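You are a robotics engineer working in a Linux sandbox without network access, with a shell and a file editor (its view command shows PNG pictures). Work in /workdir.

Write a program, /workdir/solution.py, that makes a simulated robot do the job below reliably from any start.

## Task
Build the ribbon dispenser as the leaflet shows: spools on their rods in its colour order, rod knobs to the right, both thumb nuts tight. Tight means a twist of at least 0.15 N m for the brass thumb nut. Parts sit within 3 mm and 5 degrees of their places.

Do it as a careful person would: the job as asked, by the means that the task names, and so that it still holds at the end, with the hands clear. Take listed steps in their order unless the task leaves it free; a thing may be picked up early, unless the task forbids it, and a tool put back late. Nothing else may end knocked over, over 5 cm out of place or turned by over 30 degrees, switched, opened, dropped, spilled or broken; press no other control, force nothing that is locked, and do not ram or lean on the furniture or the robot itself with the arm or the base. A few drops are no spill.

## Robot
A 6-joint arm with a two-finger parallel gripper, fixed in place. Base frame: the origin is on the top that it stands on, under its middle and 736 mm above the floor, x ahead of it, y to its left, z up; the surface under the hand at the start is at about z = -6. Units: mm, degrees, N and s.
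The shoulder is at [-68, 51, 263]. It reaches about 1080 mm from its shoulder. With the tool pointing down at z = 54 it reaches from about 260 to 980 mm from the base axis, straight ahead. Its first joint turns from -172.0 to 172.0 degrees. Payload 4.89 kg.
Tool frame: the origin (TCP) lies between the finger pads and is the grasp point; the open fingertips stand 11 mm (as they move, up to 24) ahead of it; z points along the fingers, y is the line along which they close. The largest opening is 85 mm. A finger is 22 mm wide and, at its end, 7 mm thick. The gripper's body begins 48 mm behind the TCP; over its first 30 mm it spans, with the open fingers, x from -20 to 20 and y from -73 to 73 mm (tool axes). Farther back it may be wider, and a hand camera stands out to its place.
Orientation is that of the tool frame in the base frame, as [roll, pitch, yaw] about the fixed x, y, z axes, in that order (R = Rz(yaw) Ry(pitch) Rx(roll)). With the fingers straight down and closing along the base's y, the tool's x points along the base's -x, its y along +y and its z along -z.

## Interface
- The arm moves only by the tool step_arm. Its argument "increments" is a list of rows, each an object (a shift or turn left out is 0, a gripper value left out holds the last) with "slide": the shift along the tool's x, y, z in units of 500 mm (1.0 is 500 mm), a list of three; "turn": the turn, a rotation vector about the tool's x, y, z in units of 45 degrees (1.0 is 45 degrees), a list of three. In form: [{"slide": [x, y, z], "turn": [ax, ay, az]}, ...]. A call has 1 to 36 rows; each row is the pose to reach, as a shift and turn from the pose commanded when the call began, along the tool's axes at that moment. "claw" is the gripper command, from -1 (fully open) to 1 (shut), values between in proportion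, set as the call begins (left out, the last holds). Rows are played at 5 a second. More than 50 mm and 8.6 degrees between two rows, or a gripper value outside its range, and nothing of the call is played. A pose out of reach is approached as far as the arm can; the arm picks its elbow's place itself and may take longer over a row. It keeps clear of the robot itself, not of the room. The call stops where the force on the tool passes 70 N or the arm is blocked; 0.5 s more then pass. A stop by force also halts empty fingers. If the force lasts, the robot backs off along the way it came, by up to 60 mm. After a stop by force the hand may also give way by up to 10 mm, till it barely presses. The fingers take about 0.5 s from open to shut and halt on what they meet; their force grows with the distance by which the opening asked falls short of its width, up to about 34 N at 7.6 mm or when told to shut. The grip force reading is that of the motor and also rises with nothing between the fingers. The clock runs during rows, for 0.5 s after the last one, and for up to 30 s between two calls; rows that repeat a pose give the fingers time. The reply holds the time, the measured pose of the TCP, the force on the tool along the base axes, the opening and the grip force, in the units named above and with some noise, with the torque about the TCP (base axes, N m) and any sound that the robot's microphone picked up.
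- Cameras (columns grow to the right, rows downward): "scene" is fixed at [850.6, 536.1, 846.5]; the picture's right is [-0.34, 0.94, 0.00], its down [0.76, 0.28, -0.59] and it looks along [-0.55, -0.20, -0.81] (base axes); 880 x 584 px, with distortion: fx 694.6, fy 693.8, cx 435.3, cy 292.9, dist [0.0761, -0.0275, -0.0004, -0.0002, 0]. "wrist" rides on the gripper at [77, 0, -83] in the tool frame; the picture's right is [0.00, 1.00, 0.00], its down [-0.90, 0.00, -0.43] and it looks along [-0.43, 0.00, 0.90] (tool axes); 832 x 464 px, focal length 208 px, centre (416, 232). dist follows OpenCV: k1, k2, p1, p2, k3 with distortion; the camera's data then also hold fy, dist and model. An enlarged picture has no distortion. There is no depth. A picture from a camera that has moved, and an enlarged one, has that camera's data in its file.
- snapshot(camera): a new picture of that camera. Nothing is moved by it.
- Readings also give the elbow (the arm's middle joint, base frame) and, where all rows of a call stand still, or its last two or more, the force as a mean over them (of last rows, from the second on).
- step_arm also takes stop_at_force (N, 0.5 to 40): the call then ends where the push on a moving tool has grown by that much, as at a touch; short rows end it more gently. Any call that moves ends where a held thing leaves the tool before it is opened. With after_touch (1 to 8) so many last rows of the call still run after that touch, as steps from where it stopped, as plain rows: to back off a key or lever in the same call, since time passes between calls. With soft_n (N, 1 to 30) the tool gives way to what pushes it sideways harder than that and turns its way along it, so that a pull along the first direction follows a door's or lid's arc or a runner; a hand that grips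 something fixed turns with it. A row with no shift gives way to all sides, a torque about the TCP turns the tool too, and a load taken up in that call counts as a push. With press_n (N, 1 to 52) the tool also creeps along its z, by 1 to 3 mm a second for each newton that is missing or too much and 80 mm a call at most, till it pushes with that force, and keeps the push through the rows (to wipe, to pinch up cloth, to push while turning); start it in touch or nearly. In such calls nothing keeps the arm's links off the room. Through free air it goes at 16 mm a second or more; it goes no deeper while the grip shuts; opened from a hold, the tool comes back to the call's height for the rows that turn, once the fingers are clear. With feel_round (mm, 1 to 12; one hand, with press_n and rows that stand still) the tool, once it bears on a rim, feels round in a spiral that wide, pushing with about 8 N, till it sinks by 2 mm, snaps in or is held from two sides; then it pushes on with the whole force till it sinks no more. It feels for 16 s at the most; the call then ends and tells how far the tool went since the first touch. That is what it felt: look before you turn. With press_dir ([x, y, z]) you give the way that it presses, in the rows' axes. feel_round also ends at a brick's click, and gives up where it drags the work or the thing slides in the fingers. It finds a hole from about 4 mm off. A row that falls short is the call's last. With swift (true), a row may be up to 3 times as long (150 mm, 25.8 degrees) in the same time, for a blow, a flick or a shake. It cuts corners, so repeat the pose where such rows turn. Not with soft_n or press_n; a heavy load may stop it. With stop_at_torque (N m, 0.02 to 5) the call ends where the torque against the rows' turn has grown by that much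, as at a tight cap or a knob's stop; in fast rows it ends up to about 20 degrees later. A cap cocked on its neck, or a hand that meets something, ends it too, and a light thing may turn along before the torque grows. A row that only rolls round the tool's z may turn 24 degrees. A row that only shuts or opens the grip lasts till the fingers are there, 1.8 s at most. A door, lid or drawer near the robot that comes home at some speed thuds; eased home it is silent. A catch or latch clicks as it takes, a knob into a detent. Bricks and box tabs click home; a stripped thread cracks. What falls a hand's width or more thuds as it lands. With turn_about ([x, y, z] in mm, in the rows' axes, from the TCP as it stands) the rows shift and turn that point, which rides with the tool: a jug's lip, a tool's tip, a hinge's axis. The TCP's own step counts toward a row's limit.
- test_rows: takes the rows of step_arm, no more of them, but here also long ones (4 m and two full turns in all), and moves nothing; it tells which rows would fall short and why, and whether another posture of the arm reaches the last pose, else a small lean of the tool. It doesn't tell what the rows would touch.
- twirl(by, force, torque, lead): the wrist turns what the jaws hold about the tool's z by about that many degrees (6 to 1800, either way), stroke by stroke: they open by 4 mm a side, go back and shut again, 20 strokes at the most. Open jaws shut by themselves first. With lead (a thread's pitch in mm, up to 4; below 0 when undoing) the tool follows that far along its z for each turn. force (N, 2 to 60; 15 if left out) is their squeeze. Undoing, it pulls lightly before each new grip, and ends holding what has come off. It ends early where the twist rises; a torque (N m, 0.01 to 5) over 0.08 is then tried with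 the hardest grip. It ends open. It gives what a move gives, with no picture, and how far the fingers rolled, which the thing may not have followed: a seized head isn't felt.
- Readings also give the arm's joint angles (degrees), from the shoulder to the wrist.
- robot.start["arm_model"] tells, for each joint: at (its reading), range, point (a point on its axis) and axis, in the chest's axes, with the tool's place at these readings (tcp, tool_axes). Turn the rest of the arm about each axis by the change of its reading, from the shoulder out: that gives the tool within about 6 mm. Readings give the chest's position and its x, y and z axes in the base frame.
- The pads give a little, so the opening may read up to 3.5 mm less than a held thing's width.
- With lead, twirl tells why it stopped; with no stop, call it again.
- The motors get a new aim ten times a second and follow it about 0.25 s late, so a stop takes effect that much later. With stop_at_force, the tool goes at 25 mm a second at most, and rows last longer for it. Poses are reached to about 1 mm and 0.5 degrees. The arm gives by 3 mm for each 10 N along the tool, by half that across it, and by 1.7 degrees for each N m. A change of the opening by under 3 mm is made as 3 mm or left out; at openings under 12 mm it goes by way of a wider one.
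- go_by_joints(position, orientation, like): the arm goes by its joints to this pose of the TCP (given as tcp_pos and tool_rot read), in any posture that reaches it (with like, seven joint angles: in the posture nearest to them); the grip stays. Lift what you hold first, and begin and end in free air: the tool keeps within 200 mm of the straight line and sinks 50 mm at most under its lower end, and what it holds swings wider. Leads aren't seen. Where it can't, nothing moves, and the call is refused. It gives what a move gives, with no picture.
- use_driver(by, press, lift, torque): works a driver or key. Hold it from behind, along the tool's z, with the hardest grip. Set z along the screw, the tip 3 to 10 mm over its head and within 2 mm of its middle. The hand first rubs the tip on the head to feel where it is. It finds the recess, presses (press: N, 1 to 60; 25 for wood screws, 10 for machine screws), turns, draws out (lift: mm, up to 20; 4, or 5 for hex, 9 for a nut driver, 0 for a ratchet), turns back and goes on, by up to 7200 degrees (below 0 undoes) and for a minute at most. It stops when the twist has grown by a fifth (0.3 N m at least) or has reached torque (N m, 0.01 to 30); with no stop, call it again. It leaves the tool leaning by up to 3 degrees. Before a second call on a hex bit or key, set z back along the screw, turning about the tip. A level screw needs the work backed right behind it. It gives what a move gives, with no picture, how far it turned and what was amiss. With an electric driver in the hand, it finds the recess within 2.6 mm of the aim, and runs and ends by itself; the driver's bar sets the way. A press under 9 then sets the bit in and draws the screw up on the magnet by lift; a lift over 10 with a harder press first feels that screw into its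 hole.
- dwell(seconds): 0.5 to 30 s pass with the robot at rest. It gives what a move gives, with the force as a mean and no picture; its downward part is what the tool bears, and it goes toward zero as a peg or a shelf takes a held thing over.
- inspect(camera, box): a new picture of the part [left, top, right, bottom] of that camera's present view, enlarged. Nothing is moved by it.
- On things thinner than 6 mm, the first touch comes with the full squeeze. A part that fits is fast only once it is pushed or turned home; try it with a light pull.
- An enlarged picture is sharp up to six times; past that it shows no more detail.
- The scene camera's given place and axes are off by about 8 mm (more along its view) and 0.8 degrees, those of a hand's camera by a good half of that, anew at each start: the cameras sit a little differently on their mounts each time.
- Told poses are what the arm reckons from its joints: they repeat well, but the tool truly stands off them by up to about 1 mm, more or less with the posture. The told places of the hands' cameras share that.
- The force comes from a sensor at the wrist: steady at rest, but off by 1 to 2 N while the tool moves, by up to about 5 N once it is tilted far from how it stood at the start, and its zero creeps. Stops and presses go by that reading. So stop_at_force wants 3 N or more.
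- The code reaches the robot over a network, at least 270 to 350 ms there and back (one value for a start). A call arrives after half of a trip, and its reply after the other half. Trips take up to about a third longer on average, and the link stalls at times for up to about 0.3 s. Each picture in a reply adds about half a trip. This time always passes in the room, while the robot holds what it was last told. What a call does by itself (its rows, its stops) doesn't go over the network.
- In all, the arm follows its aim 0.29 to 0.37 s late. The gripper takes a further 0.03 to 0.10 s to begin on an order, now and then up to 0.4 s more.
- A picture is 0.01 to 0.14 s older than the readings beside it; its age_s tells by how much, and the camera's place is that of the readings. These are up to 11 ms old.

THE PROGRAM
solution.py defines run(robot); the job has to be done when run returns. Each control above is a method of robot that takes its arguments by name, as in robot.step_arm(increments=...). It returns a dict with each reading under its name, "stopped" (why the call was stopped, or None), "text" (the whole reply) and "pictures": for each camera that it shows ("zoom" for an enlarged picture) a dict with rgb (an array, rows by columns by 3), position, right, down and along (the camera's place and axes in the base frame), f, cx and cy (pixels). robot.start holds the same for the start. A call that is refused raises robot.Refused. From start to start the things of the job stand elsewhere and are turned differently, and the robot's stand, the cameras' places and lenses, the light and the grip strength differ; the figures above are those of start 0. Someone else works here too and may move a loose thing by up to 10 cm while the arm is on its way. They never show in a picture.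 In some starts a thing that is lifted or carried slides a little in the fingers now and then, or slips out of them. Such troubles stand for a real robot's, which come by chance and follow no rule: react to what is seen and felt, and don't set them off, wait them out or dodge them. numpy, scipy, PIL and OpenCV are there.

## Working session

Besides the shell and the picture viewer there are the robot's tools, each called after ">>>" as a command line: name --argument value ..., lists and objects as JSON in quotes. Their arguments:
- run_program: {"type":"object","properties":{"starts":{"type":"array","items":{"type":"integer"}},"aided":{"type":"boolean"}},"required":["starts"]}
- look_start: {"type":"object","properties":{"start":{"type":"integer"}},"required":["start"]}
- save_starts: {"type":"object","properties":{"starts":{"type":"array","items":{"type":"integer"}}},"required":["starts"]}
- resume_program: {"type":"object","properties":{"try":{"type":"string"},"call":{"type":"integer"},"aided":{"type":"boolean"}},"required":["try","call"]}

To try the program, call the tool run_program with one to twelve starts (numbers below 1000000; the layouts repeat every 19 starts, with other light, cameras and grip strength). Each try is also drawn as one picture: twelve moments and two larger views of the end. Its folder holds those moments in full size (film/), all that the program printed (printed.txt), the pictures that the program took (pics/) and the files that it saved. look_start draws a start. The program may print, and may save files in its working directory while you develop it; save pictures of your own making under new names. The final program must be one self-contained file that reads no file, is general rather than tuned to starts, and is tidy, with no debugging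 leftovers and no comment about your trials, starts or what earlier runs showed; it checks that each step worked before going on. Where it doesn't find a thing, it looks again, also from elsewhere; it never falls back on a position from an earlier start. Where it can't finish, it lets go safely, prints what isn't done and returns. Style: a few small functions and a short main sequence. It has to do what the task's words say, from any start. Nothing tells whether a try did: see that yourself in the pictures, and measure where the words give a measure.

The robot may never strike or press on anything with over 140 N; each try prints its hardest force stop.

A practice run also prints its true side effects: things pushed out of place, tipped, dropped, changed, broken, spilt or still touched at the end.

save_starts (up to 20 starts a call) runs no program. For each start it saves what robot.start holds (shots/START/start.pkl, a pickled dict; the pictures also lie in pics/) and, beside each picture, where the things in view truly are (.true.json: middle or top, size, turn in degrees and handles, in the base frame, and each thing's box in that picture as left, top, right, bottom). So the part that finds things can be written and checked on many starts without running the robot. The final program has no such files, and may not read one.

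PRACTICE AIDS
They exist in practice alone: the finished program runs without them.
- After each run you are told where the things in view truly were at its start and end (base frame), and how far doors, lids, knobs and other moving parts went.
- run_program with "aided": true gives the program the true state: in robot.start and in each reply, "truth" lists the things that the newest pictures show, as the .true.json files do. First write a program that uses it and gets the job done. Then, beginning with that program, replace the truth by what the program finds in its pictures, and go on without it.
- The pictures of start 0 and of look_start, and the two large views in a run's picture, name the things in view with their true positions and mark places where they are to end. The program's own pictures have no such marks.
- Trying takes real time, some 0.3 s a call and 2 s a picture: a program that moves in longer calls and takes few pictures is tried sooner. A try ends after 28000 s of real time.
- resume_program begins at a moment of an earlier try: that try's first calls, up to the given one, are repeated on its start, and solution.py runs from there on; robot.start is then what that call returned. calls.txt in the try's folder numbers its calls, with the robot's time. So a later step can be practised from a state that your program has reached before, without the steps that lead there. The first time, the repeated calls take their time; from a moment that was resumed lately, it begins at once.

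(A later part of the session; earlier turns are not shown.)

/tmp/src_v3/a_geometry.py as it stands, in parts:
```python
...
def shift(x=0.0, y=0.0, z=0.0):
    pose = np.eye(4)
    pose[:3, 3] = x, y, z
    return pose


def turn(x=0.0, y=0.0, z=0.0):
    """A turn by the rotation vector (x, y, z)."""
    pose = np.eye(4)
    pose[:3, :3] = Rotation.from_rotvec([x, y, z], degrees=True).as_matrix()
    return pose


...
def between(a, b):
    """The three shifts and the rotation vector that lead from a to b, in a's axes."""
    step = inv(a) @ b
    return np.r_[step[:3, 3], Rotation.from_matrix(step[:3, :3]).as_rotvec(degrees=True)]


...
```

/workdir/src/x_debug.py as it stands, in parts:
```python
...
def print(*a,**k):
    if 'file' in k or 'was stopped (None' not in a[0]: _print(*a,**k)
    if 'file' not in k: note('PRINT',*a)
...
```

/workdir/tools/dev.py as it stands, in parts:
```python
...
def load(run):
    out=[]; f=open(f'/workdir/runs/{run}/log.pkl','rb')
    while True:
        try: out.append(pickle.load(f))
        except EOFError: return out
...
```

```bash
cd /workdir && f=runs/046_start3012/debug.txt; n=$(grep -n "STEP fit_rod -13" $f | head -1 | cut -d: -f1); grep "misfit<confirm" $f | sed -n 7,10p | cut -c1-150;  sed -n "$n,$((n+135))p" $f | cut -c1-130
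```

```text
  FIT v81 misfit<confirm 1.00 [-22.3 -12.5  48.3] d [-0.1 -1.1  0.2  0.2  0.7  0. ] 
  FIT v91 misfit<confirm 0.99 [ -0.8 -13.2  48.1] d [-0.1  0.5  1.2  0.5  0.8  0. ] 
  FIT v101 misfit<confirm 0.99 [ 23.6 -12.6  48.1] d [-0.2  0.5  0.6  0.3  0.9  0. ] 
  FIT v112 misfit<confirm 0.00 [22.  -8.9 47.9] d [-0.  0.  0.  0.  0.  0.] 
STEP fit_rod -13 9 call 406
    #409 t854 travel<views_of [291.5  63.4 242.1] F [-1.1 -0.  -1.2] Tz 0.04 op 85.3 
  SURVEY v102 bar[254  61] rod[198  57]
  PICK rod grip 0 [198.   -7.7  31.1] [93.5 20.   1.2  0. ]
    #412 t863 travel<hover_over [198.5  -7.7  86.1] F [-1.5 -0.5 -1.5] Tz -0.05 op 31.6 
  FIT v103 hover_over<pick 0.82 [198.6  56.3  17. ] d [-0.4 -0.2  0.   0.   0.   0.3] 
    #414 t865 pick<pick [198.8  -7.9  81. ] F [-1.7 -0.2 -1.4] Tz -0.06 op 31.6 
    #415 t869 move_exactly<pick [199.5  -8.   31. ] F [-2.  -0.5 -1. ] Tz -0.08 op 31.6 
    #416 t870 move_exactly<pick [197.8  -7.9  31.1] F [-1.5 -0.5 -1. ] Tz -0.06 op 31.6 
    #417 t872 move_exactly<pick [198.6  -8.8  30.8] F [-1.3 -0.6 -1.2] Tz -0.05 op 31.6 
    #418 t873 move_exactly<pick [198.7  -7.4  31. ] F [-1.5 -0.7 -1.1] Tz -0.06 op 31.6 
    #419 t875 grip<pick [198.8  -7.6  31. ] F [-2.  -0.6 -0.8] Tz -0.1 op 16.7 
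  FIT v104 pick<pick 0.84 [199.1  56.4  17.1] d [ 0.1 -0.2  0.1 -0.  -0.1 -0.6] 
    #422 t881 carry<fit_rod [183.  -10.3 105.4] F [-1.3 -0.2 -1. ] Tz 0.02 op 16.7 
  FIT v105 look_at_held<carry 0.97 [125.  -10.9  75.1] d [ 0.  -0.4  0.   0.  -0.   0. ] 
  FIT v105 look_at_held<carry 0.97 [125.4 -10.9  75.1] d [-0.3 -0.4 -0.1  0.  -0.1  0. ] 
  FIT v106 look_at_base<fit_rod 0.92 [-0.6  3.8 24.9] d [-2.2  3.1 -0.1  0.   0.   0.1] 
  FIT v106 look_at_base<fit_rod 0.92 [-0.6  3.8 24.9] d [-2.2  3.1 -0.1  0.   0.   0.1] 
    #425 t885 feed<thread [172.   -7.3 103. ] F [-0.6  0.1 -0.9] Tz 0.03 op 16.7 
    #426 t887 feed<thread [161.7  -7.3 100.4] F [-1.2 -1.  -0.8] Tz 0.04 op 16.7 
    #427 t889 feed<thread [155.   -7.4  98.1] F [-0.5 -0.9 -1. ] Tz 0.16 op 16.7 
    #428 t891 feed<thread [149.3  -7.6  99. ] F [-0.2 -1.5 -1.6] Tz 0.16 op 16.7 
    #429 t893 feed<thread [148.7  -7.   85.4] F [-0.  -2.2 -0.7] Tz 0.32 op 16.7 
    #430 t895 feed<thread [139.5  -6.9  82.7] F [ 0.4 -2.6 -1.2] Tz 0.28 op 16.7 
    #431 t897 feed<thread [132.2  -7.6  77.4] F [-0.7 -1.3 -1.2] Tz 0.23 op 16.7 
    #432 t899 feed<thread [117.4  -7.8  73.9] F [-0.5 -1.9 -1.2] Tz 0.24 op 16.7 
    #433 t901 feed<thread [110.9  -7.7  71.9] F [-0.6 -0.2 -0.9] Tz 0.12 op 16.7 STOP
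    #434 t904 feed<thread [132.7  -7.6  76.5] F [-1.9  0.2 -1.9] Tz 0.07 op 16.7 
    #435 t906 feed<thread [120.5  -8.   73.8] F [-0.7  0.5 -1. ] Tz 0.09 op 16.7 STOP
    #436 t909 feed<thread [139.2  -7.3  83.8] F [-1.7 -0.4 -1.6] Tz 0.06 op 16.7 
    #437 t911 feed<thread [132.9  -7.7  78.7] F [-0.  -1.7 -1.1] Tz 0.28 op 16.7 
    #438 t914 feed<thread [117.5  -7.8  76. ] F [-0.5 -1.5 -1. ] Tz 0.21 op 16.7 
    #439 t916 feed<thread [114.3  -7.9  74.5] F [-1.4 -0.2 -1.9] Tz 0.11 op 16.7 STOP
    #440 t918 feed<thread [132.9  -7.5  75.1] F [-1.5 -0.7  0.8] Tz 0.16 op 16.7 
    #441 t920 feed<thread [121.2  -7.8  72.3] F [-0.8 -0.1 -1.5] Tz 0.07 op 16.7 STOP
    #442 t923 feed<thread [140.2  -7.8  85.6] F [-1.8 -1.2 -1.8] Tz 0.11 op 16.7 
    #443 t925 feed<thread [133.6  -7.7  80.3] F [ 0.1 -1.8 -0.4] Tz 0.3 op 16.7 
    #444 t927 feed<thread [132.6  -7.5  80.4] F [ 0.8 -1.1 -0.7] Tz 0.2 op 16.7 STOP
    #445 t929 feed<thread [138.7  -6.7  81.2] F [-2.2 -2.1 -0.4] Tz 0.32 op 16.7 
    #446 t930 feed<thread [133.4  -6.5  77.4] F [-0.8 -1.1 -1.4] Tz 0.11 op 16.7 STOP
    #447 t933 feed<thread [148.5  -9.1  86. ] F [-1.   0.4 -2. ] Tz -0.01 op 16.7 
    #448 t935 feed<thread [139.3  -8.2  82.5] F [-0.7  0.1 -1.6] Tz 0.05 op 16.7 
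    #449 t937 feed<thread [132.9  -8.9  77. ] F [ 0.3  0.3 -1.6] Tz 0.03 op 16.7 STOP
    #450 t940 feed<thread [148.5  -7.3  91.1] F [-1.4  0.2 -1.4] Tz 0.03 op 16.7 
    #451 t942 feed<thread [139.4  -7.7  87. ] F [-0.3 -0.8 -1.1] Tz 0.16 op 16.7 
    #452 t944 feed<thread [132.8  -6.9  82. ] F [ 0.4 -1.6 -1.2] Tz 0.21 op 16.7 
    #453 t946 feed<thread [132.5  -7.1  82.5] F [ 0.2 -1.  -1.2] Tz 0.17 op 16.7 STOP
    #454 t947 feed<thread [138.9  -7.8  77.4] F [-1.8 -2.7  0.5] Tz 0.33 op 16.7 
    #455 t949 feed<thread [133.   -7.4  73.3] F [ 0.4 -2.3 -1. ] Tz 0.34 op 16.7 
    #456 t951 feed<thread [125.2  -7.8  71.3] F [-1.8 -2.2 -0.6] Tz 0.27 op 16.7 STOP
    #457 t953 feed<thread [132.4  -7.2  76.8] F [-1.3 -1.4 -1.7] Tz 0.2 op 16.7 
    #458 t955 feed<thread [139.   -7.   81.8] F [-0.9 -1.1 -1.4] Tz 0.14 op 16.7 
    #459 t957 feed<thread [148.4  -7.   86.3] F [-1.2 -0.5 -1.6] Tz 0.12 op 16.7 
    #460 t960 feed<thread [148.9  -7.3  98.9] F [-1.4 -0.7 -1.8] Tz 0.08 op 16.7 
    #461 t962 feed<thread [155.4  -7.4  98. ] F [-1.4 -2.2 -0.8] Tz 0.21 op 16.7 
    #462 t964 feed<thread [160.7  -7.3 100.3] F [-2.4 -2.7 -1.6] Tz 0.26 op 16.7 
    #463 t966 feed<thread [172.2  -6.5 103.3] F [-1.1 -1.1 -1.3] Tz 0.01 op 16.7 
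PRINT rod of the pink spool's row: the rod catches.
    #465 t972 carry<put_down [199.2  -7.2  51.6] F [-1.4 -0.4 -1.8] Tz -0.05 op 16.7 
  FIT v107 look_at_held<carry 0.77 [199.3  56.7  37.8] d [ 0.   0.2  0.   0.  -0.  -0. ] 
  FIT v107 look_at_held<carry 0.89 [199.4  56.7  39.9] d [-0.4  0.3 -0.3  0.   1.8  0. ] 
    #467 t974 move_exactly<guide [198.8  -7.3  52.2] F [-1.4 -0.7 -1.9] Tz -0.05 op 16.7 
    #468 t978 lower<insert [198.5  -6.7  31.2] F [-1.7 -0.8 -0.8] Tz -0.06 op 16.7 STOP
    #469 t979 grip<release [198.5  -6.6  31.2] F [-1.6 -0.6 -0.9] Tz -0.06 op 30.5 
    #470 t982 release<put_down [198.6 -25.9  88.4] F [-1.8 -0.5 -2.2] Tz -0.08 op 30.5 
STEP fit_rod -13 9 call 470
    #472 t988 travel<views_of [290.2  63.8 240.8] F [-0.9  0.1 -1.2] Tz 0.02 op 85.3 
  SURVEY v108 bar[254  60] rod[201  57]
    #475 t994 travel<views_of [248.1  60.3 163.6] F [-1.  -0.1 -1. ] Tz 0.02 op 85.3 
  test_rows can_reach<views_of would fall short: row 3, 4 (row 3: joint 3 at its end (1 is at the shoulder); short by 11.0 mm and 
    #479 t1000 travel<views_of [208.  -38.4 111.9] F [-1.6 -0.8 -1.6] Tz -0.13 op 85.3 
    #482 t1006 travel<views_of [203.6  57.1 163.2] F [-1.7 -1.8 -0.9] Tz 0.06 op 85.3 
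  EXAMINE v109 rod [199.  57.  16.] h89 [0. 0. 1.] true
  FIT v112 misfit<confirm 0.00 [22.  -8.9 47.9] d [-0.  0.  0.  0.  0.  0.] 
    #485 t1034 travel<confirm [ 65.8 -10.6 128.1] F [-1.2  0.5 -0.5] Tz 0.04 op 85.3 
  FIT v113 look_at_base<confirm 0.87 [-0.7  2.  24.9] d [-0.1 -1.8 -0.1  0.   0.  -0.2] 
  FIT v114 misfit<confirm 0.80 [ 24.4 -10.5  48.2] d [-0.3 -0.3 -2.5 -0.5 -0.2 -0. ] 
  PICK rod grip 0 [198.1  -7.4  30.3] [92.9 20.1  1.   0. ]
    #489 t1041 travel<hover_over [198.4  -7.3  85.8] F [-1.5 -0.8 -1.5] Tz -0.05 op 31.6 
  FIT v115 hover_over<pick 0.76 [199.1  56.4  16.4] d [-0.6 -0.  -0.  -0.  -0.6  0. ] 
    #491 t1043 pick<pick [197.8  -7.9  79.3] F [-1.5 -1.2 -1.6] Tz -0.05 op 31.6 
    #492 t1046 move_exactly<pick [198.2  -8.2  29.8] F [-1.7 -0.8 -1.6] Tz -0.06 op 31.6 
    #493 t1048 grip<pick [198.7  -8.4  30.1] F [ 1.6 -1.2 -1.2] Tz 0.02 op 16.7 
  FIT v116 pick<pick 0.84 [199.1  56.2  16.4] d [-0.2  0.5 -0.   0.   0.   0. ] 
    #496 t1055 carry<fit_rod [181.2  -8.8 105.7] F [-1.4 -0.8 -1.3] Tz 0.02 op 16.7 
  FIT v117 look_at_held<carry 0.80 [122.5 -10.   75.1] d [ 0.  0. -0. -0.  0. -0.] 
  FIT v117 look_at_held<carry 0.85 [123.1 -10.   75.4] d [-0.8  0.  -0.  -0.   0.4 -0. ] 
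  FIT v118 look_at_base<fit_rod 0.86 [-0.9  4.3 25. ] d [-0.2  2.3 -0.   0.   0.   0.2] 
    #499 t1058 feed<thread [172.8  -5.7 104.5] F [-0.6 -0.3 -0.8] Tz 0.01 op 16.7 
    #500 t1060 feed<thread [162.4  -6.3 100.9] F [-0.6 -0.6 -1.4] Tz 0.02 op 16.7 
    #501 t1062 feed<thread [155.2  -6.8  98.9] F [ 0.3 -1.5 -0.7] Tz 0.17 op 16.7 
    #502 t1064 feed<thread [149.9  -6.3  99.5] F [ 0.  -2.9 -1. ] Tz 0.29 op 16.7 
    #503 t1066 feed<thread [149.   -6.6  87.4] F [-0.4 -1.1 -1. ] Tz 0.23 op 16.7 
    #504 t1068 feed<thread [139.3  -6.5  82.7] F [ 0.1 -2.6 -1.5] Tz 0.31 op 16.7 
    #505 t1070 feed<thread [133.2  -6.3  78.3] F [ 0.5 -1.8 -1.2] Tz 0.19 op 16.7 
    #506 t1073 feed<thread [118.1  -6.7  75.2] F [ 0.8 -3.2 -0.8] Tz 0.28 op 16.7 
    #507 t1075 feed<thread [110.9  -7.   72.4] F [ 1.2 -2.9 -0.9] Tz 0.32 op 16.7 
    #508 t1076 feed<thread [103.   -7.2  69.6] F [-0.8 -1.3 -1.7] Tz 0.11 op 16.7 STOP
    #509 t1079 feed<thread [118.4  -6.9  73.8] F [-2.5 -2.2 -1.4] Tz 0.22 op 16.7 
    #510 t1081 feed<thread [114.   -7.4  71.9] F [-1.  -0.  -1.6] Tz 0.12 op 16.7 STOP
    #511 t1083 feed<thread [132.   -6.4  79.8] F [-0.9 -1.7 -1.6] Tz 0.2 op 16.7 
    #512 t1086 feed<thread [118.6  -6.9  77. ] F [ 0.4 -2.4 -1.3] Tz 0.26 op 16.7 
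    #513 t1088 feed<thread [110.7  -7.2  74.1] F [ 0.3 -1.8 -1.4] Tz 0.22 op 16.7 
    #514 t1090 feed<thread [101.3  -6.9  70.4] F [ 0.6 -2.8 -1.1] Tz 0.23 op 16.7 
    #515 t1092 feed<thread [90.1 -7.4 70.3] F [-1.3 -1.1 -1.5] Tz 0.17 op 16.7 STOP
    #516 t1095 feed<thread [110.7  -7.   70.8] F [-3.2 -4.   0.3] Tz 0.32 op 16.7 
    #517 t1096 feed<thread [107.8  -6.7  70. ] F [-1.  -2.  -1.9] Tz 0.24 op 16.7 STOP
    #518 t1098 feed<thread [117.9  -6.3  76. ] F [-2.  -2.8 -1.5] Tz 0.25 op 16.7 
    #519 t1100 feed<thread [111.1  -6.5  74.3] F [-0.4 -1.8 -2.3] Tz 0.2 op 16.7 
    #520 t1103 feed<thread [100.9  -6.4  70.2] F [-0.1 -0.5 -2.1] Tz 0.16 op 16.7 
    #521 t1105 feed<thread [83.6 -7.3 70.1] F [-1.  -2.4 -1.6] Tz 0.31 op 16.7 STOP
    #522 t1108 feed<thread [109.5  -6.8  69.6] F [-0.8 -0.5 -2.1] Tz 0.11 op 16.7 STOP
    #523 t1110 feed<thread [103.   -7.5  67. ] F [-1.4 -0.7 -1.7] Tz 0.09 op 16.7 STOP
    #524 t1113 feed<thread [118.9  -7.3  78.6] F [-1.3 -0.6 -2.1] Tz 0.08 op 16.7 
    #525 t1114 feed<thread [112.7  -7.2  76.8] F [-0.4 -0.4 -1.3] Tz 0.1 op 16.7 STOP
    #526 t1117 feed<thread [133.2  -5.3  78. ] F [-2.1 -2.8 -1.2] Tz 0.29 op 16.7 
    #527 t1119 feed<thread [123.4  -5.7  76.1] F [-1.3 -2.1 -1.6] Tz 0.23 op 16.7 STOP
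    #528 t1122 feed<thread [139.3  -7.   82.2] F [-1.5 -0.7 -2.1] Tz 0.05 op 16.7 
    #529 t1124 feed<thread [133.2  -7.7  77.7] F [-0.6  0.1 -1.2] Tz 0.02 op 16.7 
    #530 t1126 feed<thread [118.3  -8.1  74. ] F [-0.9  0.1 -1.4] Tz 0.04 op 16.7 
    #531 t1128 feed<thread [111.1  -8.   71.7] F [-1.1  0.6 -2. ] Tz 0.06 op 16.7 
    #532 t1130 feed<thread [100.8  -8.5  68.3] F [-0.3  0.8 -1.9] Tz 0.07 op 16.7 
    #533 t1134 feed<thread [65.3 -8.7 68.8] F [-0.2 -0.7 -2.1] Tz 0.21 op 16.7 
    #534 t1136 fit_rod [65.3 -8.9 67.4] F [-0.9 -0.4 -1.8] Tz 0.18 op 16.7 
    #535 t1137 nudge<fit_rod [69.2 -9.1 68. ] F [-1.  -0.3 -2.3] Tz 0.11 op 16.7 
    #536 t1139 grip<release [69.1 -8.9 68. ] F [-1.2  0.3 -1. ] Tz 0.06 op 25.7 
    #537 t1141 release<fit_rod [ 89.5  -8.3 123.9] F [-1.4  0.9 -1.3] Tz 0.07 op 25.7 
  FIT v119 misfit<confirm 0.83 [ 5.1 -9.7 53. ] d [-0.8  1.  -0.   0.   0.  -0.5] 
    #539 t1144 travel<centre_row [ 89.5  -7.4 123.1] F [-1.3 -0.2 -1. ] Tz 0.04 op 32.4 
  FIT v120 look_at_base<centre_row 0.86 [-0.9  2.6 24.9] d [-0.1 -1.6 -0.1  0.   0.  -0.2] 
  FIT v121 misfit<centre_row 0.81 [  5.1 -10.   52.8] d [-0.8 -0.3 -0.   0.  -0.  -0.3] 
  FIT v122 misfit<centre_row 0.92 [-23.3  -9.8  51.5] d [-0.2  0.7  1.   0.1  1.   0. ] 
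  FIT v123 misfit<centre_row 0.85 [ 21.1 -10.1  51.6] d [-0.2  0.  -1.6 -0.   0.4 -0. ] 
STEP fit_bar 10 call 539
  test_rows can_reach<views_of would fall short: row 7, 8 (row 7: joint 3 at its end (1 is at the shoulder); short by 40.0 mm and 
    #546 t1151 travel<views_of [288.5  62.6 216.9] F [-2.2 -0.9 -1.3] Tz 0.01 op 85.3 
```

```bash
cd /workdir && for s in 3012 3013; do echo == $s; grep "look_at_base\|PRINT\|misfit<confirm" runs/046_start$s/debug.txt | cut -c1-110; done; sed -n 1,16p runs/046_start3012/debug.txt | cut -c1-150
```

```text
== 3012
  FIT v12 look_at_base<fit_panel 0.97 [ 0.6  1.2 25.3] d [0.6 1.2 0.3 0.  0.  0.1] 
  FIT v13 misfit<confirm 0.80 [40.6 17.7 37.7] d [ 0.6 -0.5 -0.1 -0.  -0.1 -0. ] 
  FIT v18 look_at_base<fit_panel 0.93 [ 0.3 -0.7 25.2] d [-0.3 -1.9  0.2  0.   0.  -0.1] 
  FIT v19 misfit<confirm 0.79 [-40.   15.7  37.6] d [ 0.6  0.3 -0.  -0.5 -0.2  0. ] 
  FIT v28 look_at_base<fit_spool 0.69 [ 3.1 -1.2 25. ] d [ 2.8 -0.5  0.   0.   0.  -0.1] 
  FIT v29 misfit<confirm 1.00 [-21.3  46.7  48.2] d [-0.1 -0.9 -0.1  0.1  0.8  0. ] 
  FIT v38 look_at_base<fit_spool 0.67 [ 2.5 -0.7 25.2] d [-0.6  0.5  0.2  0.   0.   0.2] 
  FIT v39 misfit<confirm 0.95 [-0.2 46.9 48.3] d [-0.1 -0.6  1.1  0.   0.9  0. ] 
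  FIT v49 look_at_base<fit_spool 0.74 [ 2.8 -0.3 25.1] d [0.3 0.5 0.1 0.  0.  0.1] 
PRINT blue spool: a move was stopped (stopped in row 3: the force on the tool changed by as much as was asked;
  FIT v59 look_at_base<fit_spool 0.74 [ 2.5 -0.1 25.1] d [-0.3  0.2  0.1  0.   0.   0. ] 
  FIT v60 misfit<confirm 0.99 [24.3 48.  48.2] d [-0.1 -1.   0.5  0.5  0.9  0. ] 
  FIT v65 look_at_base<fit_rod 0.82 [-1.   3.  24.9] d [-3.5  3.1 -0.1  0.   0.   0.2] 
  FIT v65 look_at_base<fit_rod 0.83 [-1.   3.2 24.9] d [-3.5  3.3 -0.1  0.   0.   0.2] 
  FIT v66 misfit<confirm 0.85 [ 3.2 48.8 52.8] d [ 0.6  1.3 -0.   0.   0.2 -0.1] 
  FIT v67 look_at_base<centre_row 0.90 [-1.8  1.7 24.9] d [-0.8 -1.4 -0.1  0.   0.   0.1] 
  FIT v80 look_at_base<fit_spool 0.79 [ 2.3 -0.3 24.9] d [ 4.1 -2.  -0.1  0.   0.   0.1] 
  FIT v80 look_at_base<fit_spool 0.78 [ 2.4 -0.3 24.9] d [ 4.1 -2.1 -0.1  0.   0.   0. ] 
  FIT v81 misfit<confirm 1.00 [-22.3 -12.5  48.3] d [-0.1 -1.1  0.2  0.2  0.7  0. ] 
  FIT v90 look_at_base<fit_spool 0.75 [ 1.8  0.4 25.1] d [-0.5  0.7  0.1  0.   0.   0. ] 
  FIT v91 misfit<confirm 0.99 [ -0.8 -13.2  48.1] d [-0.1  0.5  1.2  0.5  0.8  0. ] 
  FIT v100 look_at_base<fit_spool 0.85 [ 1.6  0.7 25.1] d [-0.2  0.4  0.1  0.   0.   0.1] 
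  FIT v101 misfit<confirm 0.99 [ 23.6 -12.6  48.1] d [-0.2  0.5  0.6  0.3  0.9  0. ] 
  FIT v106 look_at_base<fit_rod 0.92 [-0.6  3.8 24.9] d [-2.2  3.1 -0.1  0.   0.   0.1] 
  FIT v106 look_at_base<fit_rod 0.92 [-0.6  3.8 24.9] d [-2.2  3.1 -0.1  0.   0.   0.1] 
PRINT rod of the pink spool's row: the rod catches.
  FIT v112 misfit<confirm 0.00 [22.  -8.9 47.9] d [-0.  0.  0.  0.  0.  0.] 
  FIT v113 look_at_base<confirm 0.87 [-0.7  2.  24.9] d [-0.1 -1.8 -0.1  0.   0.  -0.2] 
  FIT v114 misfit<confirm 0.80 [ 24.4 -10.5  48.2] d [-0.3 -0.3 -2.5 -0.5 -0.2 -0. ] 
  FIT v118 look_at_base<fit_rod 0.86 [-0.9  4.3 25. ] d [-0.2  2.3 -0.   0.   0.   0.2] 
  FIT v119 misfit<confirm 0.83 [ 5.1 -9.7 53. ] d [-0.8  1.  -0.   0.   0.  -0.5] 
  FIT v120 look_at_base<centre_row 0.86 [-0.9  2.6 24.9] d [-0.1 -1.6 -0.1  0.   0.  -0.2] 
  FIT v129 look_at_base<fit_bar 0.94 [ 0.5  1.1 25. ] d [ 1.3 -1.5  0.   0.   0.   0.1] 
  FIT v130 misfit<confirm 0.94 [  1.4 -68.7  34.5] d [-0.1 -0.2  0.  -0.  -0.  -1.3] 
  FIT v135 look_at_base<fit_nut 0.91 [ 1.   1.4 25. ] d [ 0.6  0.3 -0.   0.   0.   0. ] 
  FIT v136 misfit<confirm 0.82 [-48.4 -69.   46.5] d [-0.3 -0.1  0.   0.   0.   0. ] 
  FIT v141 look_at_base<fit_nut 0.95 [ 1.1  3.7 25. ] d [ 0.1  2.3  0.   0.   0.  -0.1] 
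  FIT v142 misfit<confirm 0.93 [ 51.6 -66.4  46.5] d [ 0.4 -0.5  0.   0.1  0.2  0. ] 
  FIT v143 look_at_base<centre_row 0.86 [-2.4  2.6 25. ] d [-3.5 -1.1  0.   0.   0.  -0.2] 
  FIT v143 look_at_base<centre_row 0.87 [-2.5  2.6 25. ] d [-3.6 -1.1 -0.   0.   0.  -0.2] 
  FIT v147 look_at_base<centre_row 0.89 [-2.4  2.8 24.9] d [ 0.1  0.2 -0.1  0.   0.  -0. ] 
  FIT v151 look_at_base<centre_row 0.83 [-1.2  2.7 24.9] d [ 1.2 -0.2 -0.1  0.   0.  -0.1] 
  FIT v155 look_at_base<inspect_work 0.93 [-1.2  2.3 24.9] d [ 0.  -0.4 -0.1  0.   0.   0.1] 
PRINT The dispenser is built.
== 3013
  FIT v12 look_at_base<fit_panel 0.95 [-0.4  0.1 25.2] d [-0.4  0.1  0.2  0.   0.  -0. ] 
  FIT v13 misfit<confirm 0.82 [40.3 17.4 37.8] d [-0.3  0.2  0.1  0.1  0.1  0.1] 
  FIT v18 look_at_base<fit_panel 0.94 [-0.2 -0.1 25.2] d [ 0.2 -0.2  0.2  0.   0.  -0.1] 
  FIT v19 misfit<confirm 0.84 [-40.6  16.6  37.7] d [0.3 0.1 0.  0.1 0.1 0.1] 
  FIT v29 look_at_base<fit_spool 0.92 [ 0.6  0.4 25. ] d [ 0.8  0.5 -0.   0.   0.  -0. ] 
  FIT v30 misfit<confirm 1.00 [-24.2  48.   48.1] d [-0.1 -0.6  0.5  0.   0.8  0. ] 
  FIT v40 look_at_base<fit_spool 0.85 [-0.2  0.6 25.3] d [-0.8  0.3  0.3  0.   0.   0.2] 
  FIT v41 misfit<confirm 1.00 [-3.3 47.5 48.4] d [-0.1  0.2  1.5  0.1  1.   0. ] 
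  FIT v51 look_at_base<fit_spool 0.79 [ 0.2  0.4 25.2] d [ 0.4 -0.2  0.2  0.   0.  -0. ] 
  FIT v52 misfit<confirm 1.00 [22.  48.2 48.4] d [-0.1 -0.8  0.6  0.1  0.9 -0. ] 
  FIT v57 look_at_base<fit_rod 0.79 [-0.3  0.1 25.1] d [-0.4 -0.4  0.1  0.   0.  -0. ] 
  FIT v58 misfit<confirm 0.81 [ 3.9 47.1 53. ] d [ 0.8  0.  -0.1 -0.  -0.1 -0. ] 
  FIT v59 look_at_base<centre_row 0.84 [-0.4  0.2 25.3] d [-0.1  0.1  0.3  0.   0.  -0. ] 
  FIT v72 look_at_base<fit_spool 0.86 [ 0.7  0.6 25. ] d [ 1.1  0.4  0.   0.   0.  -0. ] 
  FIT v73 misfit<confirm 1.00 [-24.2 -12.6  48.1] d [-0.1  0.2  0.4 -0.2  0.9 -0. ] 
  FIT v83 look_at_base<fit_spool 0.79 [ 0.1  0.8 25.1] d [-0.6  0.1  0.1  0.   0.  -0. ] 
  FIT v84 misfit<confirm 0.97 [ -2.8 -13.9  47.8] d [-0.1  1.7  1.4  0.   1.1  0. ] 
  FIT v93 look_at_base<fit_spool 0.80 [ 0.1  0.6 25.1] d [ 0.  -0.1  0.1  0.   0.   0. ] 
  FIT v94 misfit<confirm 0.99 [ 22.3 -12.2  48.3] d [-0.2 -0.2  0.3  0.2  0.9  0. ] 
  FIT v100 look_at_base<fit_rod 0.96 [ 0.1  0.4 25.1] d [-0.  -0.3  0.1  0.   0.  -0.1] 
  FIT v101 misfit<confirm 0.91 [  3.9 -12.4  53. ] d [ 1.2 -0.2 -0.1 -0.   0.4 -0.4] 
  FIT v102 look_at_base<centre_row 0.87 [-0.3  0.4 24.9] d [-0.4  0.  -0.1  0.   0.   0. ] 
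  FIT v106 look_at_base<centre_row 0.85 [-0.3  0.3 25.1] d [-0.  -0.1  0.1  0.   0.   0. ] 
  FIT v115 look_at_base<fit_bar 0.88 [-1.  0. 25.] d [-0.7 -0.3 -0.   0.   0.  -0.3] 
  FIT v116 misfit<confirm 0.90 [ -0.7 -69.9  34.5] d [-0.7 -0.   0.   0.  -0.1 -0.1] 
  FIT v121 look_at_base<fit_nut 0.82 [-0.2  0.2 25. ] d [ 0.8  0.2 -0.   0.   0.   0.3] 
  FIT v122 misfit<confirm 0.84 [-50.4 -69.7  46.5] d [-0.2 -0.1  0.   0.   0.   0. ] 
  FIT v127 look_at_base<fit_nut 0.91 [ 1.7  1.5 25. ] d [ 1.9  1.3 -0.   0.   0.  -0.4] 
  FIT v128 misfit<confirm 0.81 [ 49.8 -69.2  46.5] d [-0.7 -1.4  0.   0.1  0.1  0. ] 
  FIT v129 look_at_base<centre_row 0.77 [-0.3  0.6 25. ] d [-2.  -0.9 -0.   0.   0.   0.3] 
  FIT v133 look_at_base<centre_row 0.85 [-0.4  0.5 25. ] d [-0.1 -0.1  0.   0.   0.  -0. ] 
  FIT v137 look_at_base<inspect_work 0.95 [-0.3  0.2 24.7] d [ 0.1 -0.3 -0.3  0.   0.  -0. ] 
PRINT The dispenser is built.
STEP get_bearings 0 call None
    #1 t2 sight_base<get_bearings [ 426.2 -201.6  380.2] F [0.2 0.1 0.1] Tz -0.01 op 85.3 
    #2 t3 sight_base<get_bearings [ 426.2 -201.6  380.1] F [0.  0.  0.2] Tz 0.0 op 85.3 
    #4 t12 sight_base<get_bearings [ -1.1 -35.1 388.4] F [-0.5  0.   0.1] Tz 0.01 op 85.3 
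    #5 t14 calibrate<get_bearings [ -1.2 -34.6 138.8] F [0.4 0.5 0.7] Tz 0.01 op 85.3 
    #7 t18 calibrate<get_bearings [ -1.3 -78.5 109.4] F [-0.2  0.1 -0.6] Tz 0.0 op 85.3 
    #9 t25 calibrate<get_bearings [ 35.2  -0.3 139.2] F [-0.3 -0.7 -0.1] Tz 0.02 op 85.3 
    #11 t31 calibrate<get_bearings [  1.8  78.2 110.1] F [ 1.9 -0.4  1.9] Tz -0.13 op 85.3 
    #13 t35 calibrate<get_bearings [  1.   35.3 139.8] F [ 0.   0.4 -0.2] Tz -0.01 op 85.3 
    #16 t42 travel<views_of [281.9 -35.3 241. ] F [-0.1  1.1  0.4] Tz 0.05 op 85.3 
  SURVEY v5 bar[256  60] red[236 -70] purple[141 -69] rod[200  56] nut[  29 -115] rod[150  55] yellow[ 108 -152]
    #19 t48 travel<views_of [  89.4 -120.7  240.8] F [ 0.4  1.4 -0.5] Tz 0.06 op 85.3 
  SURVEY v6 nut[  31 -119] nut[ -74 -128] teal[-128 -202] blue[-136  -54] rod[147  52] yellow[ 109 -157] purple[142 -74]
    #22 t55 travel<views_of [-99.4 -42.2 240.6] F [0.8 0.8 0.7] Tz 0.06 op 85.3 
  SURVEY v7 pink[-229  -63] blue[-139  -58] nut[ -76 -132] teal[-130 -206] panel[-144   56] panel[-199   57]
STEP fit_panel 40.5 0 call 22
```

>>> save_starts --starts '[3000,3012,3013,3014,1007,1027,1048,1068,1088,1108,1129,1149]'

```text
shots/3000: start.pkl, pics/000_scene.true.json, pics/000_wrist.true.json
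shots/3012: start.pkl, pics/000_scene.true.json, pics/000_wrist.true.json
shots/3013: start.pkl, pics/000_scene.true.json, pics/000_wrist.true.json
shots/3014: start.pkl, pics/000_scene.true.json, pics/000_wrist.true.json
shots/1007: start.pkl, pics/000_scene.true.json, pics/000_wrist.true.json
shots/1027: start.pkl, pics/000_scene.true.json, pics/000_wrist.true.json
shots/1048: start.pkl, pics/000_scene.true.json, pics/000_wrist.true.json
shots/1068: start.pkl, pics/000_scene.true.json, pics/000_wrist.true.json
shots/1088: start.pkl, pics/000_scene.true.json, pics/000_wrist.true.json
shots/1108: start.pkl, pics/000_scene.true.json, pics/000_wrist.true.json
shots/1129: start.pkl, pics/000_scene.true.json, pics/000_wrist.true.json
shots/1149: start.pkl, pics/000_scene.true.json, pics/000_wrist.true.json
```

```bash
cd /workdir && cat tools/dev.py; cat src/a_geometry.py; sed -n 1,175p src/c_vision.py
```

```text
import glob,json,pickle,time,sys,os
for f in sorted(glob.glob('/workdir/src/[a-w]_*.py')): exec(compile(open(f).read(),f,'exec'))
np.set_printoptions(suppress=True,precision=2,linewidth=170)
def overlay(view,items,img=None):
    im=view.rgb.copy() if img is None else img
    if img is None: im[view.clear==0]=im[view.clear==0]//2+np.uint8([60,0,60])
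    for shape,pose in items:
        rows=view.facing(shape,pose)
        if not len(rows): continue
        px,_=view.draw(rows,pose); ok=view.match(rows,pose,0.7)[2]
        for p,o in zip(px,ok): cv2.circle(im,tuple(np.int32(p*16)),16,(0,255,0) if o else (255,0,0),-1,cv2.LINE_AA,4)
    return im
def mont(ims,cols,path='/tmp/m.png',sc=1.0):
    ims=[cv2.resize(i,None,fx=sc,fy=sc,interpolation=cv2.INTER_AREA) for i in ims]
    h=max(i.shape[0] for i in ims); w=max(i.shape[1] for i in ims)
    M=np.zeros((h*((len(ims)+cols-1)//cols),w*cols,3),np.uint8)
    for j,i in enumerate(ims): M[j//cols*h:j//cols*h+i.shape[0],j%cols*w:j%cols*w+i.shape[1]]=i
    cv2.imwrite(path,M[...,::-1])
def true_frame(s):
    th=[x for c in ('scene','wrist') for x in json.load(open(f'/workdir/shots/{s}/pics/000_{c}.true.json'))['things']]
    bar=[x for x in th if 'guide bar' in x['name']][0]; pan=[x for x in th if 'panel' in x['name']][0]
    return shift(*bar['centre'][:2],bar['foot_top_z'][0]-12)@turn(z=pan['yaw'])@shift(-255,-55,0)
def load(run):
    out=[]; f=open(f'/workdir/runs/{run}/log.pkl','rb')
    while True:
        try: out.append(pickle.load(f))
        except EOFError: return out
def mkview(p,mount=None):
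    p=dict(p); p['rgb']=cv2.imdecode(p['rgb'],1)
    v=View(p,p['mount'] if mount is None else mount); v.hide(apply(p['tool'],s) for s in finger_solids(p['opening'])); v.tool=p['tool']
    return v
"""Builds the ribbon dispenser as its leaflet shows.

Parts are found by matching their edges in pictures. Poses are 4 x 4 matrices in the robot's base
frame (mm, degrees). The dispenser's own frame lies under the middle of its base, with x to the
right and y to the back.
"""
import itertools
from collections import Counter, namedtuple
from contextlib import suppress
from dataclasses import dataclass

import cv2
import numpy as np
from numpy.linalg import inv, norm
from scipy.optimize import least_squares
from scipy.spatial.transform import Rotation


# ---------------------------------------------------------------- poses

def shift(x=0.0, y=0.0, z=0.0):
    pose = np.eye(4)
    pose[:3, 3] = x, y, z
    return pose


def turn(x=0.0, y=0.0, z=0.0):
    """A turn by the rotation vector (x, y, z)."""
    pose = np.eye(4)
    pose[:3, :3] = Rotation.from_rotvec([x, y, z], degrees=True).as_matrix()
    return pose


def offset(six):
    """The pose, or poses, of three shifts and a rotation vector."""
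    six = np.asarray(six, float)
    pose = np.tile(np.eye(4), six.shape[:-1] + (1, 1))
    pose[..., :3, :3] = Rotation.from_rotvec(six[..., 3:], degrees=True).as_matrix()
    pose[..., :3, 3] = six[..., :3]
    return pose


def between(a, b):
    """The three shifts and the rotation vector that lead from a to b, in a's axes."""
    step = inv(a) @ b
    return np.r_[step[:3, 3], Rotation.from_matrix(step[:3, :3]).as_rotvec(degrees=True)]


def apply(pose, points):
    return np.asarray(points) @ pose[:3, :3].T + pose[:3, 3]


def unit(vectors):
    return vectors / (norm(vectors, axis=-1, keepdims=True) + 1e-9)


def wrap(angle):
    return (angle + 180) % 360 - 180


def bearing(vector):
    return np.degrees(np.arctan2(vector[1], vector[0]))


def apart(a, b):
    """The level distance between two poses."""
    return norm(a[:2, 3] - b[:2, 3])


# ---------------------------------------------------------------- seeing

def blur(image, sigma):
    return cv2.GaussianBlur(image, (0, 0), sigma)


def sample(image, pixels):
    """The image's values at an array of (column, row) places."""
    count = pixels.size // 2
    places = np.resize(np.float32(pixels), (count // 512 + 1, 512, 2))
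    values = cv2.remap(image, places, None, cv2.INTER_LINEAR)
    return values.reshape(-1, *image.shape[2:])[:count].reshape(pixels.shape[:-1] + image.shape[2:])


def edge_field(rgb):
    """Per pixel, the cosine and sine of twice the angle of a sharp edge's normal, else zeros."""
    image = blur(np.float32(rgb), 0.8)
    gx, gy = (cv2.Scharr(image, cv2.CV_32F, *order, scale=1 / 32) for order in ((1, 0), (0, 1)))
    field = np.dstack([(gx * gx - gy * gy).sum(2), (2 * gx * gy).sum(2)])
    power, near = norm(field, axis=2), np.ones((5, 5), np.uint8)
    grain = (1.2 + 0.012 * image.mean(2)) ** 2
    return field / (cv2.dilate(power, near) + 4 * cv2.erode(power, near) + grain)[..., None]


def white_of(rgb):
    """The tint of most of a picture."""
    pixels = np.float32(rgb[::8, ::8].reshape(-1, 3))
    pixels = np.vstack([pixels[(pixels.max(1) < 250) & (pixels.min(1) > 60)], np.ones(3)])
    return np.median(pixels / pixels.mean(1, keepdims=True), 0)


def doubled(normal):
    return np.stack([normal[..., 0] ** 2 - normal[..., 1] ** 2, 2 * normal[..., 0] * normal[..., 1]], -1)


def across(direction):
    return unit(np.stack([-direction[..., 1], direction[..., 0]], -1))


class View:
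    """A picture with its camera."""

    def __init__(self, picture, mount=np.eye(4)):
        self.rgb, self.focal, self.white = picture["rgb"], picture["f"], white_of(picture["rgb"])
        self.centre = np.array([picture["cx"], picture["cy"]]) - 0.5
        self.told = shift(*picture["position"])
        axes = np.column_stack([picture["right"], picture["down"], picture["along"]])
        self.told[:3, :3] = Rotation.from_matrix(axes).as_matrix()
        self.pose = self.told @ mount
        self.field = edge_field(self.rgb)
        self.clear = np.pad(np.ones(np.subtract(self.rgb.shape[:2], 8), np.uint8), 4)
        self.screens, self.layers = [], {}

    def project(self, points):
        local = (points - self.pose[:3, 3]) @ self.pose[:3, :3]
        return self.centre + self.focal * local[..., :2] / np.maximum(local[..., 2:], 1)

    def scale(self, points):
        """Pixels per millimetre at these points."""
        return self.focal / np.maximum((points - self.pose[:3, 3]) @ self.pose[:3, 2], 1)

    def shows(self, points):
        return sample(self.clear, self.project(points)) > 0

    def colours(self, points):
        """Hue, saturation and brightness at these points."""
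        rgb = np.float32(sample(self.rgb, self.project(points)) / self.white)
        return np.moveaxis(cv2.cvtColor(rgb.reshape(1, -1, 3), cv2.COLOR_RGB2HSV).reshape(rgb.shape), -1, 0)

    def hide(self, solids):
        for corners in solids:
            hull = cv2.convexHull(np.int32(self.project(corners)))
            cv2.fillConvexPoly(self.clear, hull, 0)
        self.field *= self.clear[..., None]

    def layer(self, middle, reach):
        """The edge field, in cells of 2 mm, of the picture laid onto the level plane through a point."""
        if (*middle, reach) not in self.layers:
            line = np.arange(-reach, reach + 1.0)
            pixels = self.project(np.dstack([*np.meshgrid(line, line), np.zeros((len(line),) * 2)]) + middle)
            field = edge_field(sample(self.rgb, pixels)) * sample(self.clear, pixels)[..., None]
            self.layers[(*middle, reach)] = cv2.split(blur(field, 1.5)[::2, ::2])
        return self.layers[(*middle, reach)]

    def facing(self, shape, pose):
        """The rows of a shape that show from here, with the outlines of shafts put in place."""
        rays = unit(apply(inv(pose), self.pose[:3, 3]) - shape[:, :3])
        shape = shape.copy()
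        shape[:, :3] += shape[:, 12:] * unit(np.cross(shape[:, 3:6], rays))
        front = np.maximum((shape[:, 6:9] * rays).sum(1), (shape[:, 9:12] * rays).sum(1)) > 0.1
        front &= self.shows(apply(pose, shape[:, :3]))
        lines = apply(pose, shape[:, None, :3] + np.arange(2, 130, 4)[:, None] * rays[:, None])
        for screen, half in self.screens:
            if apart(screen, pose) > 15:
                front &= distances(lines, screen, half).min(1) > 0
        return shape[front]

    def draw(self, shape, poses):
        """The pixels of a shape's points in one or many poses, and the edges' normals there."""
        axes = np.swapaxes(poses[..., :3, :3], -1, -2)
        points = shape[:, :3] @ axes + poses[..., None, :3, 3]
        pixels = self.project(points)
        return pixels, across(self.project(points + 0.1 * shape[:, 3:6] @ axes) - pixels)

    def match(self, shape, pose, reach):
        """For each row, the pixel of a like edge within reach (mm), its normal, and whether there is one."""
        pixels, normals = self.draw(shape, pose)
        span = np.maximum(reach * self.scale(apply(pose, shape[:, :3])), 1.2)[:, None]

        def likeness(steps):
            places = pixels[:, None] + steps[..., None] * normals[:, None]
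            return (sample(self.field, places) * doubled(normals)[:, None]).sum(2)

        line = np.linspace(-1, 1, 41)
        best = (likeness(span * line) * (1 - 0.5 * line ** 2)).argmax(1)
        steps = span * line[best, None] + 2 * line
        weights = likeness(steps)
        found = weights[:, 20] > 0.3
        weights = np.maximum(weights - 0.6 * weights[:, 20:21], 1e-6)
        step = (steps * weights).sum(1) / weights.sum(1)
        return pixels + step[:, None] * normals, normals, found & (abs(step) < span[:, 0])


def sweep(view, kind, rest, ground, reach, count):
    """The likeliest poses of a thing that rests in a certain way within reach of a point on the board."""
    shape = moved(kind.shape, rest.pose)
    shape = shape[(abs(shape[:, 5]) < 0.7) & (shape[:, [8, 11]].max(1) > 0.4)]
    shape[:, :2] += shape[:, 12:] * across(shape[:, 3:5])
    shape = shape[np.linspace(0, len(shape) - 1, min(len(shape), 70)).astype(int)]
    margin, cells = int(norm(kind.half) / 2) + 2, reach + 1
    layers = [view.layer(ground + (0, 0, z), reach + 2 * margin) for z in 3 * np.round(shape[:, 2] / 3)]
    line = np.arange(-reach, reach + 1.0, 2)
    places = np.dstack([*np.meshgrid(line, line), np.zeros((cells, cells))]) + ground
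    period = next(angle for angle in (10, 180, 360)
                  if any(np.allclose(turn(z=angle) @ rest.pose, rest.pose @ twin) for twin in kind.twins))
    best, best_turn = np.zeros((cells, cells), np.float32), np.zeros((cells, cells))
    for angle in range(0, period, 4 if max(kind.half) > 30 else 10):
        turned, score = moved(shape, turn(z=angle)), np.zeros_like(best)
        corners = np.round(turned[:, :2] / 2).astype(int) + margin
        for (column, row), layer, weights in zip(corners, layers, doubled(across(turned[:, 3:5]))):
            for field, weight in zip(layer, weights / len(shape)):
                cv2.scaleAdd(field[row:row + cells, column:column + cells], weight, score, score)
        better = score > np.maximum(best, 0.035)
        if better.any():
            spots = places[better][:, None] + apply(turn(z=angle) @ rest.pose, kind.spots)
            better[better] = kind.looks(*view.colours(spots))
        best[better], best_turn[better] = score[better], angle
    peaks = (best == cv2.dilate(best, np.ones((9, 9)))) & (best > 0)
    order = np.argsort(-best[peaks])[:count]
    return [shift(*place) @ turn(z=angle) @ rest.pose
            for place, angle in zip(places[peaks][order], best_turn[peaks][order])]


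def settle(views, shape, pose, spread):
    """The step from a pose that best covers edges, by random search; spread is in the axes of the pose."""
    def cover(view, rows, poses, softness):
        pixels, normals = view.draw(rows, poses)
        return (sample(blur(view.field, softness * view.scale(pose[:3, 3])), pixels) * doubled(normals)).sum((1, 2))

    shown = [(view, rows) for view in views if len(rows := view.facing(shape, pose)) >= 8]
    if not shown:
        return np.zeros(6)
    random = np.random.default_rng(0)
    steps = random.normal(size=(1500, 6)) * spread
    for softness in (1.5, 1.0, 0.7, 0.5, 0.3):
        score = sum(cover(view, rows, pose @ offset(steps), softness) for view, rows in shown)
        best = steps[np.argsort(-score)[:20]]
        jitter = 0.6 * best.std(0) + 0.02 * np.array(spread)
        steps = np.vstack([best, best[random.integers(0, 10, 400)] + random.normal(size=(400, 6)) * jitter])
    return best[0]


def refine(views, shape, pose, spread, reaches, first_step=(0,) * 6, mount_spread=(0,) * 6):
```

```bash
cd /workdir && sed -n 175,281p src/c_vision.py; cat > /tmp/cal.py <<'E'
exec(open('/workdir/tools/dev.py').read())
for r in sorted(glob.glob('/workdir/runs/04[36]_*')):
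    r=os.path.basename(r); s=int(r.split('start')[1]); L=load(r)
    st=[p for p in L if 'state' in p][1]
    th=[x for c in ('scene','wrist') for x in json.load(open(f'/workdir/shots/{s}/pics/000_{c}.true.json'))['things']]
    b=[x for x in th if 'base' in x['name']]
    fs=[f for f in L if 'fit' in f and f['who'].startswith('look_at_base')]
    xy=np.array([between(st['board'],f['pose'])[[0,1,5]] for f in fs])
    if not b: print(r,'no base'); continue
    b=b[0]; T=shift(*b['centre'])@shift(z=-25)@turn(z=b['yaw'])
    print(r,'err',between(T,st['board']),'mount',between(np.eye(4),st['mount']),'spread',xy.std(0))
E
python3 /tmp/cal.py
```

```text
def refine(views, shape, pose, spread, reaches, first_step=(0,) * 6, mount_spread=(0,) * 6):
    """Least-squares fit of a pose, and of the camera's mount if that is given a spread, to edges."""
    spreads = np.r_[spread, mount_spread]
    free, cameras = spreads > 0, [view.pose for view in views]

    def assume(values):
        steps = np.zeros(12)
        steps[free] = values * spreads[free]
        for view, camera in zip(views, cameras):
            view.pose = camera @ offset(steps[6:])
        return pose @ offset(steps[:6])

    def misses(values, matches, reach):
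        placed = assume(values)
        gaps = [((view.project(apply(placed, points)) - pixels) * normals).sum(1) / view.scale(apply(placed, points))
                for view, points, pixels, normals in matches]
        gaps = np.concatenate(gaps) * 4 / reach
        return np.r_[0.4 * np.sign(gaps) * np.sqrt(np.log1p(gaps ** 2)), values]

    values = np.r_[first_step, np.zeros(6)][free] / spreads[free]
    for reach in reaches:
        placed, matches = assume(values), []
        for view in views:
            rows = view.facing(shape, placed)
            if len(rows):
                pixels, normals, found = view.match(rows, placed, reach)
                matches.append((view, rows[found, :3], pixels[found], normals[found]))
        if matches:
            values = least_squares(misses, values, args=(matches, reach), max_nfev=20).x
    return assume(values)


def support(view, shape, pose):
    """The share of a shape's edges that the picture shows where they should be."""
    rows = view.facing(shape, pose)
    return view.match(rows, pose, 0.7)[2].sum() / max(len(rows), 0.16 * len(shape)) if len(rows) else 0.0


def fit(view, shape, pose, spread, reaches=(1.5, 0.8)):
    """The support for, and the pose of, a shape that is expected near a pose."""
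    pose = refine([view], shape, pose, spread, reaches, settle([view], shape, pose, spread))
    return support(view, shape, pose), pose


def trace(view, shape, seen, pose):
    """The edges of a shape that a picture shows at one pose, shifted so as to lie exactly on it at another."""
    rows = view.facing(shape, seen)
    pixels, _, found = view.match(rows, seen, 0.8)
    points = apply(pose, rows[:, :3])
    points += (pixels - view.project(points)) / view.scale(points)[:, None] @ view.pose[:3, :2].T
    return np.c_[apply(inv(pose), points), rows[:, 3:12], np.zeros(len(rows))][found]


def name_of(view, kind, pose):
    """What the thing at a pose is called, if its colours suit its kind."""
    colours = view.colours(apply(pose, kind.spots))
    if not kind.looks(*colours):
        return None
    return list(RIBBONS)[ribbon_gaps(*colours[:2]).argmin()] if kind is SPOOL else kind.name


def best_first(entries):
    return sorted(entries, key=lambda entry: -entry[0])


def find_parts(view, ground, reach):
    """All parts that lie as they are laid out, within reach of a point on the board."""
    fits = [(*fit(view, kind.shape, pose, rest.play), kind, rest) for kind in KINDS.values() for rest in kind.rests
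            for pose in sweep(view, kind, rest, ground, reach, 6)]
    found = []
    for share, pose, kind, rest in best_first(fits):
        name = name_of(view, kind, pose)
        if name and share > kind.support and all(apart(pose, other.pose) > 22 for other in found):
            found.append(Part(name, kind, squared(kind, pose), rest.play))
    return found


def find_fallen(views, name, last, ground, others):
    """The poses, best first, that several views suggest for a part last seen at a pose; others are those like it."""
    def is_it(pose):
        rays = [unit(place[:3, 3] - views[0].pose[:3, 3]) for place in (pose, *others)]
        distinct = all(norm(ray - rays[0]) > 0.05 for ray in rays[1:])
        return distinct and any(name_of(view, kind, pose) == name for view in views)

    def match_all(pose, reaches, first_step=(0,) * 6):
        pose = refine(views, kind.shape, pose, (8,) * 6, reaches, first_step)
        return np.mean([support(view, kind.shape, pose) for view in views]), squared(kind, pose)

    kind = KINDS.get(name, SPOOL)
    fits = [match_all(last, (1.5, 0.8), settle(views, kind.shape, last, (3,) * 6))]
    for view in views[0], views[-1]:
        guesses = [fit(view, kind.shape, pose, rest.play) for rest in fallen_rests(kind)
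                   for pose in list(filter(is_it, sweep(view, kind, rest, ground, 120, 40)))[:2]]
        for _, pose in best_first(guesses)[:5]:
            ray = unit(pose[:3, 3] - view.pose[:3, 3])
            fits += [match_all(shift(*depth * ray) @ pose, (3, 2, 1.2, 0.8)) for depth in range(-16, 17, 8)]
    for _ in range(2):
        fits = [entry for entry in best_first(fits) if is_it(entry[1])]
        fits += [match_all(pose, (1.2, 0.8), settle(views, kind.shape, pose, (4,) * 6)) for _, pose in fits[:6]]
    return [Part(name, kind, pose) for share, pose in best_first(fits) if share > 0.55 and is_it(pose)]


def find_base(view, ground, reach, spread):
    """The support for, and the pose of, the dispenser's base within reach of a point on the board."""
    fits = [fit(view, BASE.shape, pose, spread, (3, 1.5))
            for rest in BASE.rests for pose in sweep(view, BASE, rest, ground, reach, 3)]
    return best_first(fits + [(0, shift(*ground))])[0]
043_start1007 err [-0.64  0.55 -0.29  0.    0.    0.64] mount [ 1.56  1.11  0.5  -0.39  0.13 -0.26] spread [0.23 0.35 0.16]
043_start1027 err [-1.35 -0.5  -0.52  0.    0.    0.35] mount [ 5.    1.14  3.85  0.22  0.07 -0.19] spread [0.64 0.66 0.24]
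043_start1048 no base
043_start1068 err [-0.59  0.74 -0.7   0.    0.   -0.3 ] mount [  0.33   0.55 -14.03  -0.17   0.04   0.4 ] spread [0.6  0.62 0.21]
043_start1088 err [ 0.37 -0.03 -0.39  0.    0.   -0.05] mount [ 2.47 -1.14  0.38 -0.22 -0.34 -0.36] spread [0.85 0.38 0.25]
043_start1108 err [-0.56 -0.01  0.42  0.    0.   -0.51] mount [-1.47  2.91 -1.96 -0.24 -0.62  0.35] spread [0.5  0.32 0.15]
043_start1129 err [ 0.41 -0.48  0.34  0.    0.    0.02] mount [ 2.14 -4.98  4.27  0.01  0.13  0.15] spread [0.36 0.19 0.2 ]
043_start1149 no base
046_start3000 err [-0.17  0.89 -0.12  0.    0.   -0.16] mount [-4.95 -6.1  -6.18  0.07 -0.19  0.12] spread [0.28 0.36 0.07]
046_start3012 err [ 0.36  0.38  0.4   0.    0.   -1.18] mount [ 1.36  1.7   9.14 -0.14 -0.85  1.43] spread [1.72 1.61 0.23]
046_start3013 err [-0.8  -0.06 -0.18  0.    0.    0.43] mount [-1.77 -1.23 -8.08  0.   -0.    0.32] spread [0.56 0.34 0.11]
046_start3014 err [0.16 0.62 0.12 0.   0.   0.25] mount [ 0.66 -0.11  4.44 -0.3  -0.56  0.01] spread [0.49 0.48 0.2 ]
```

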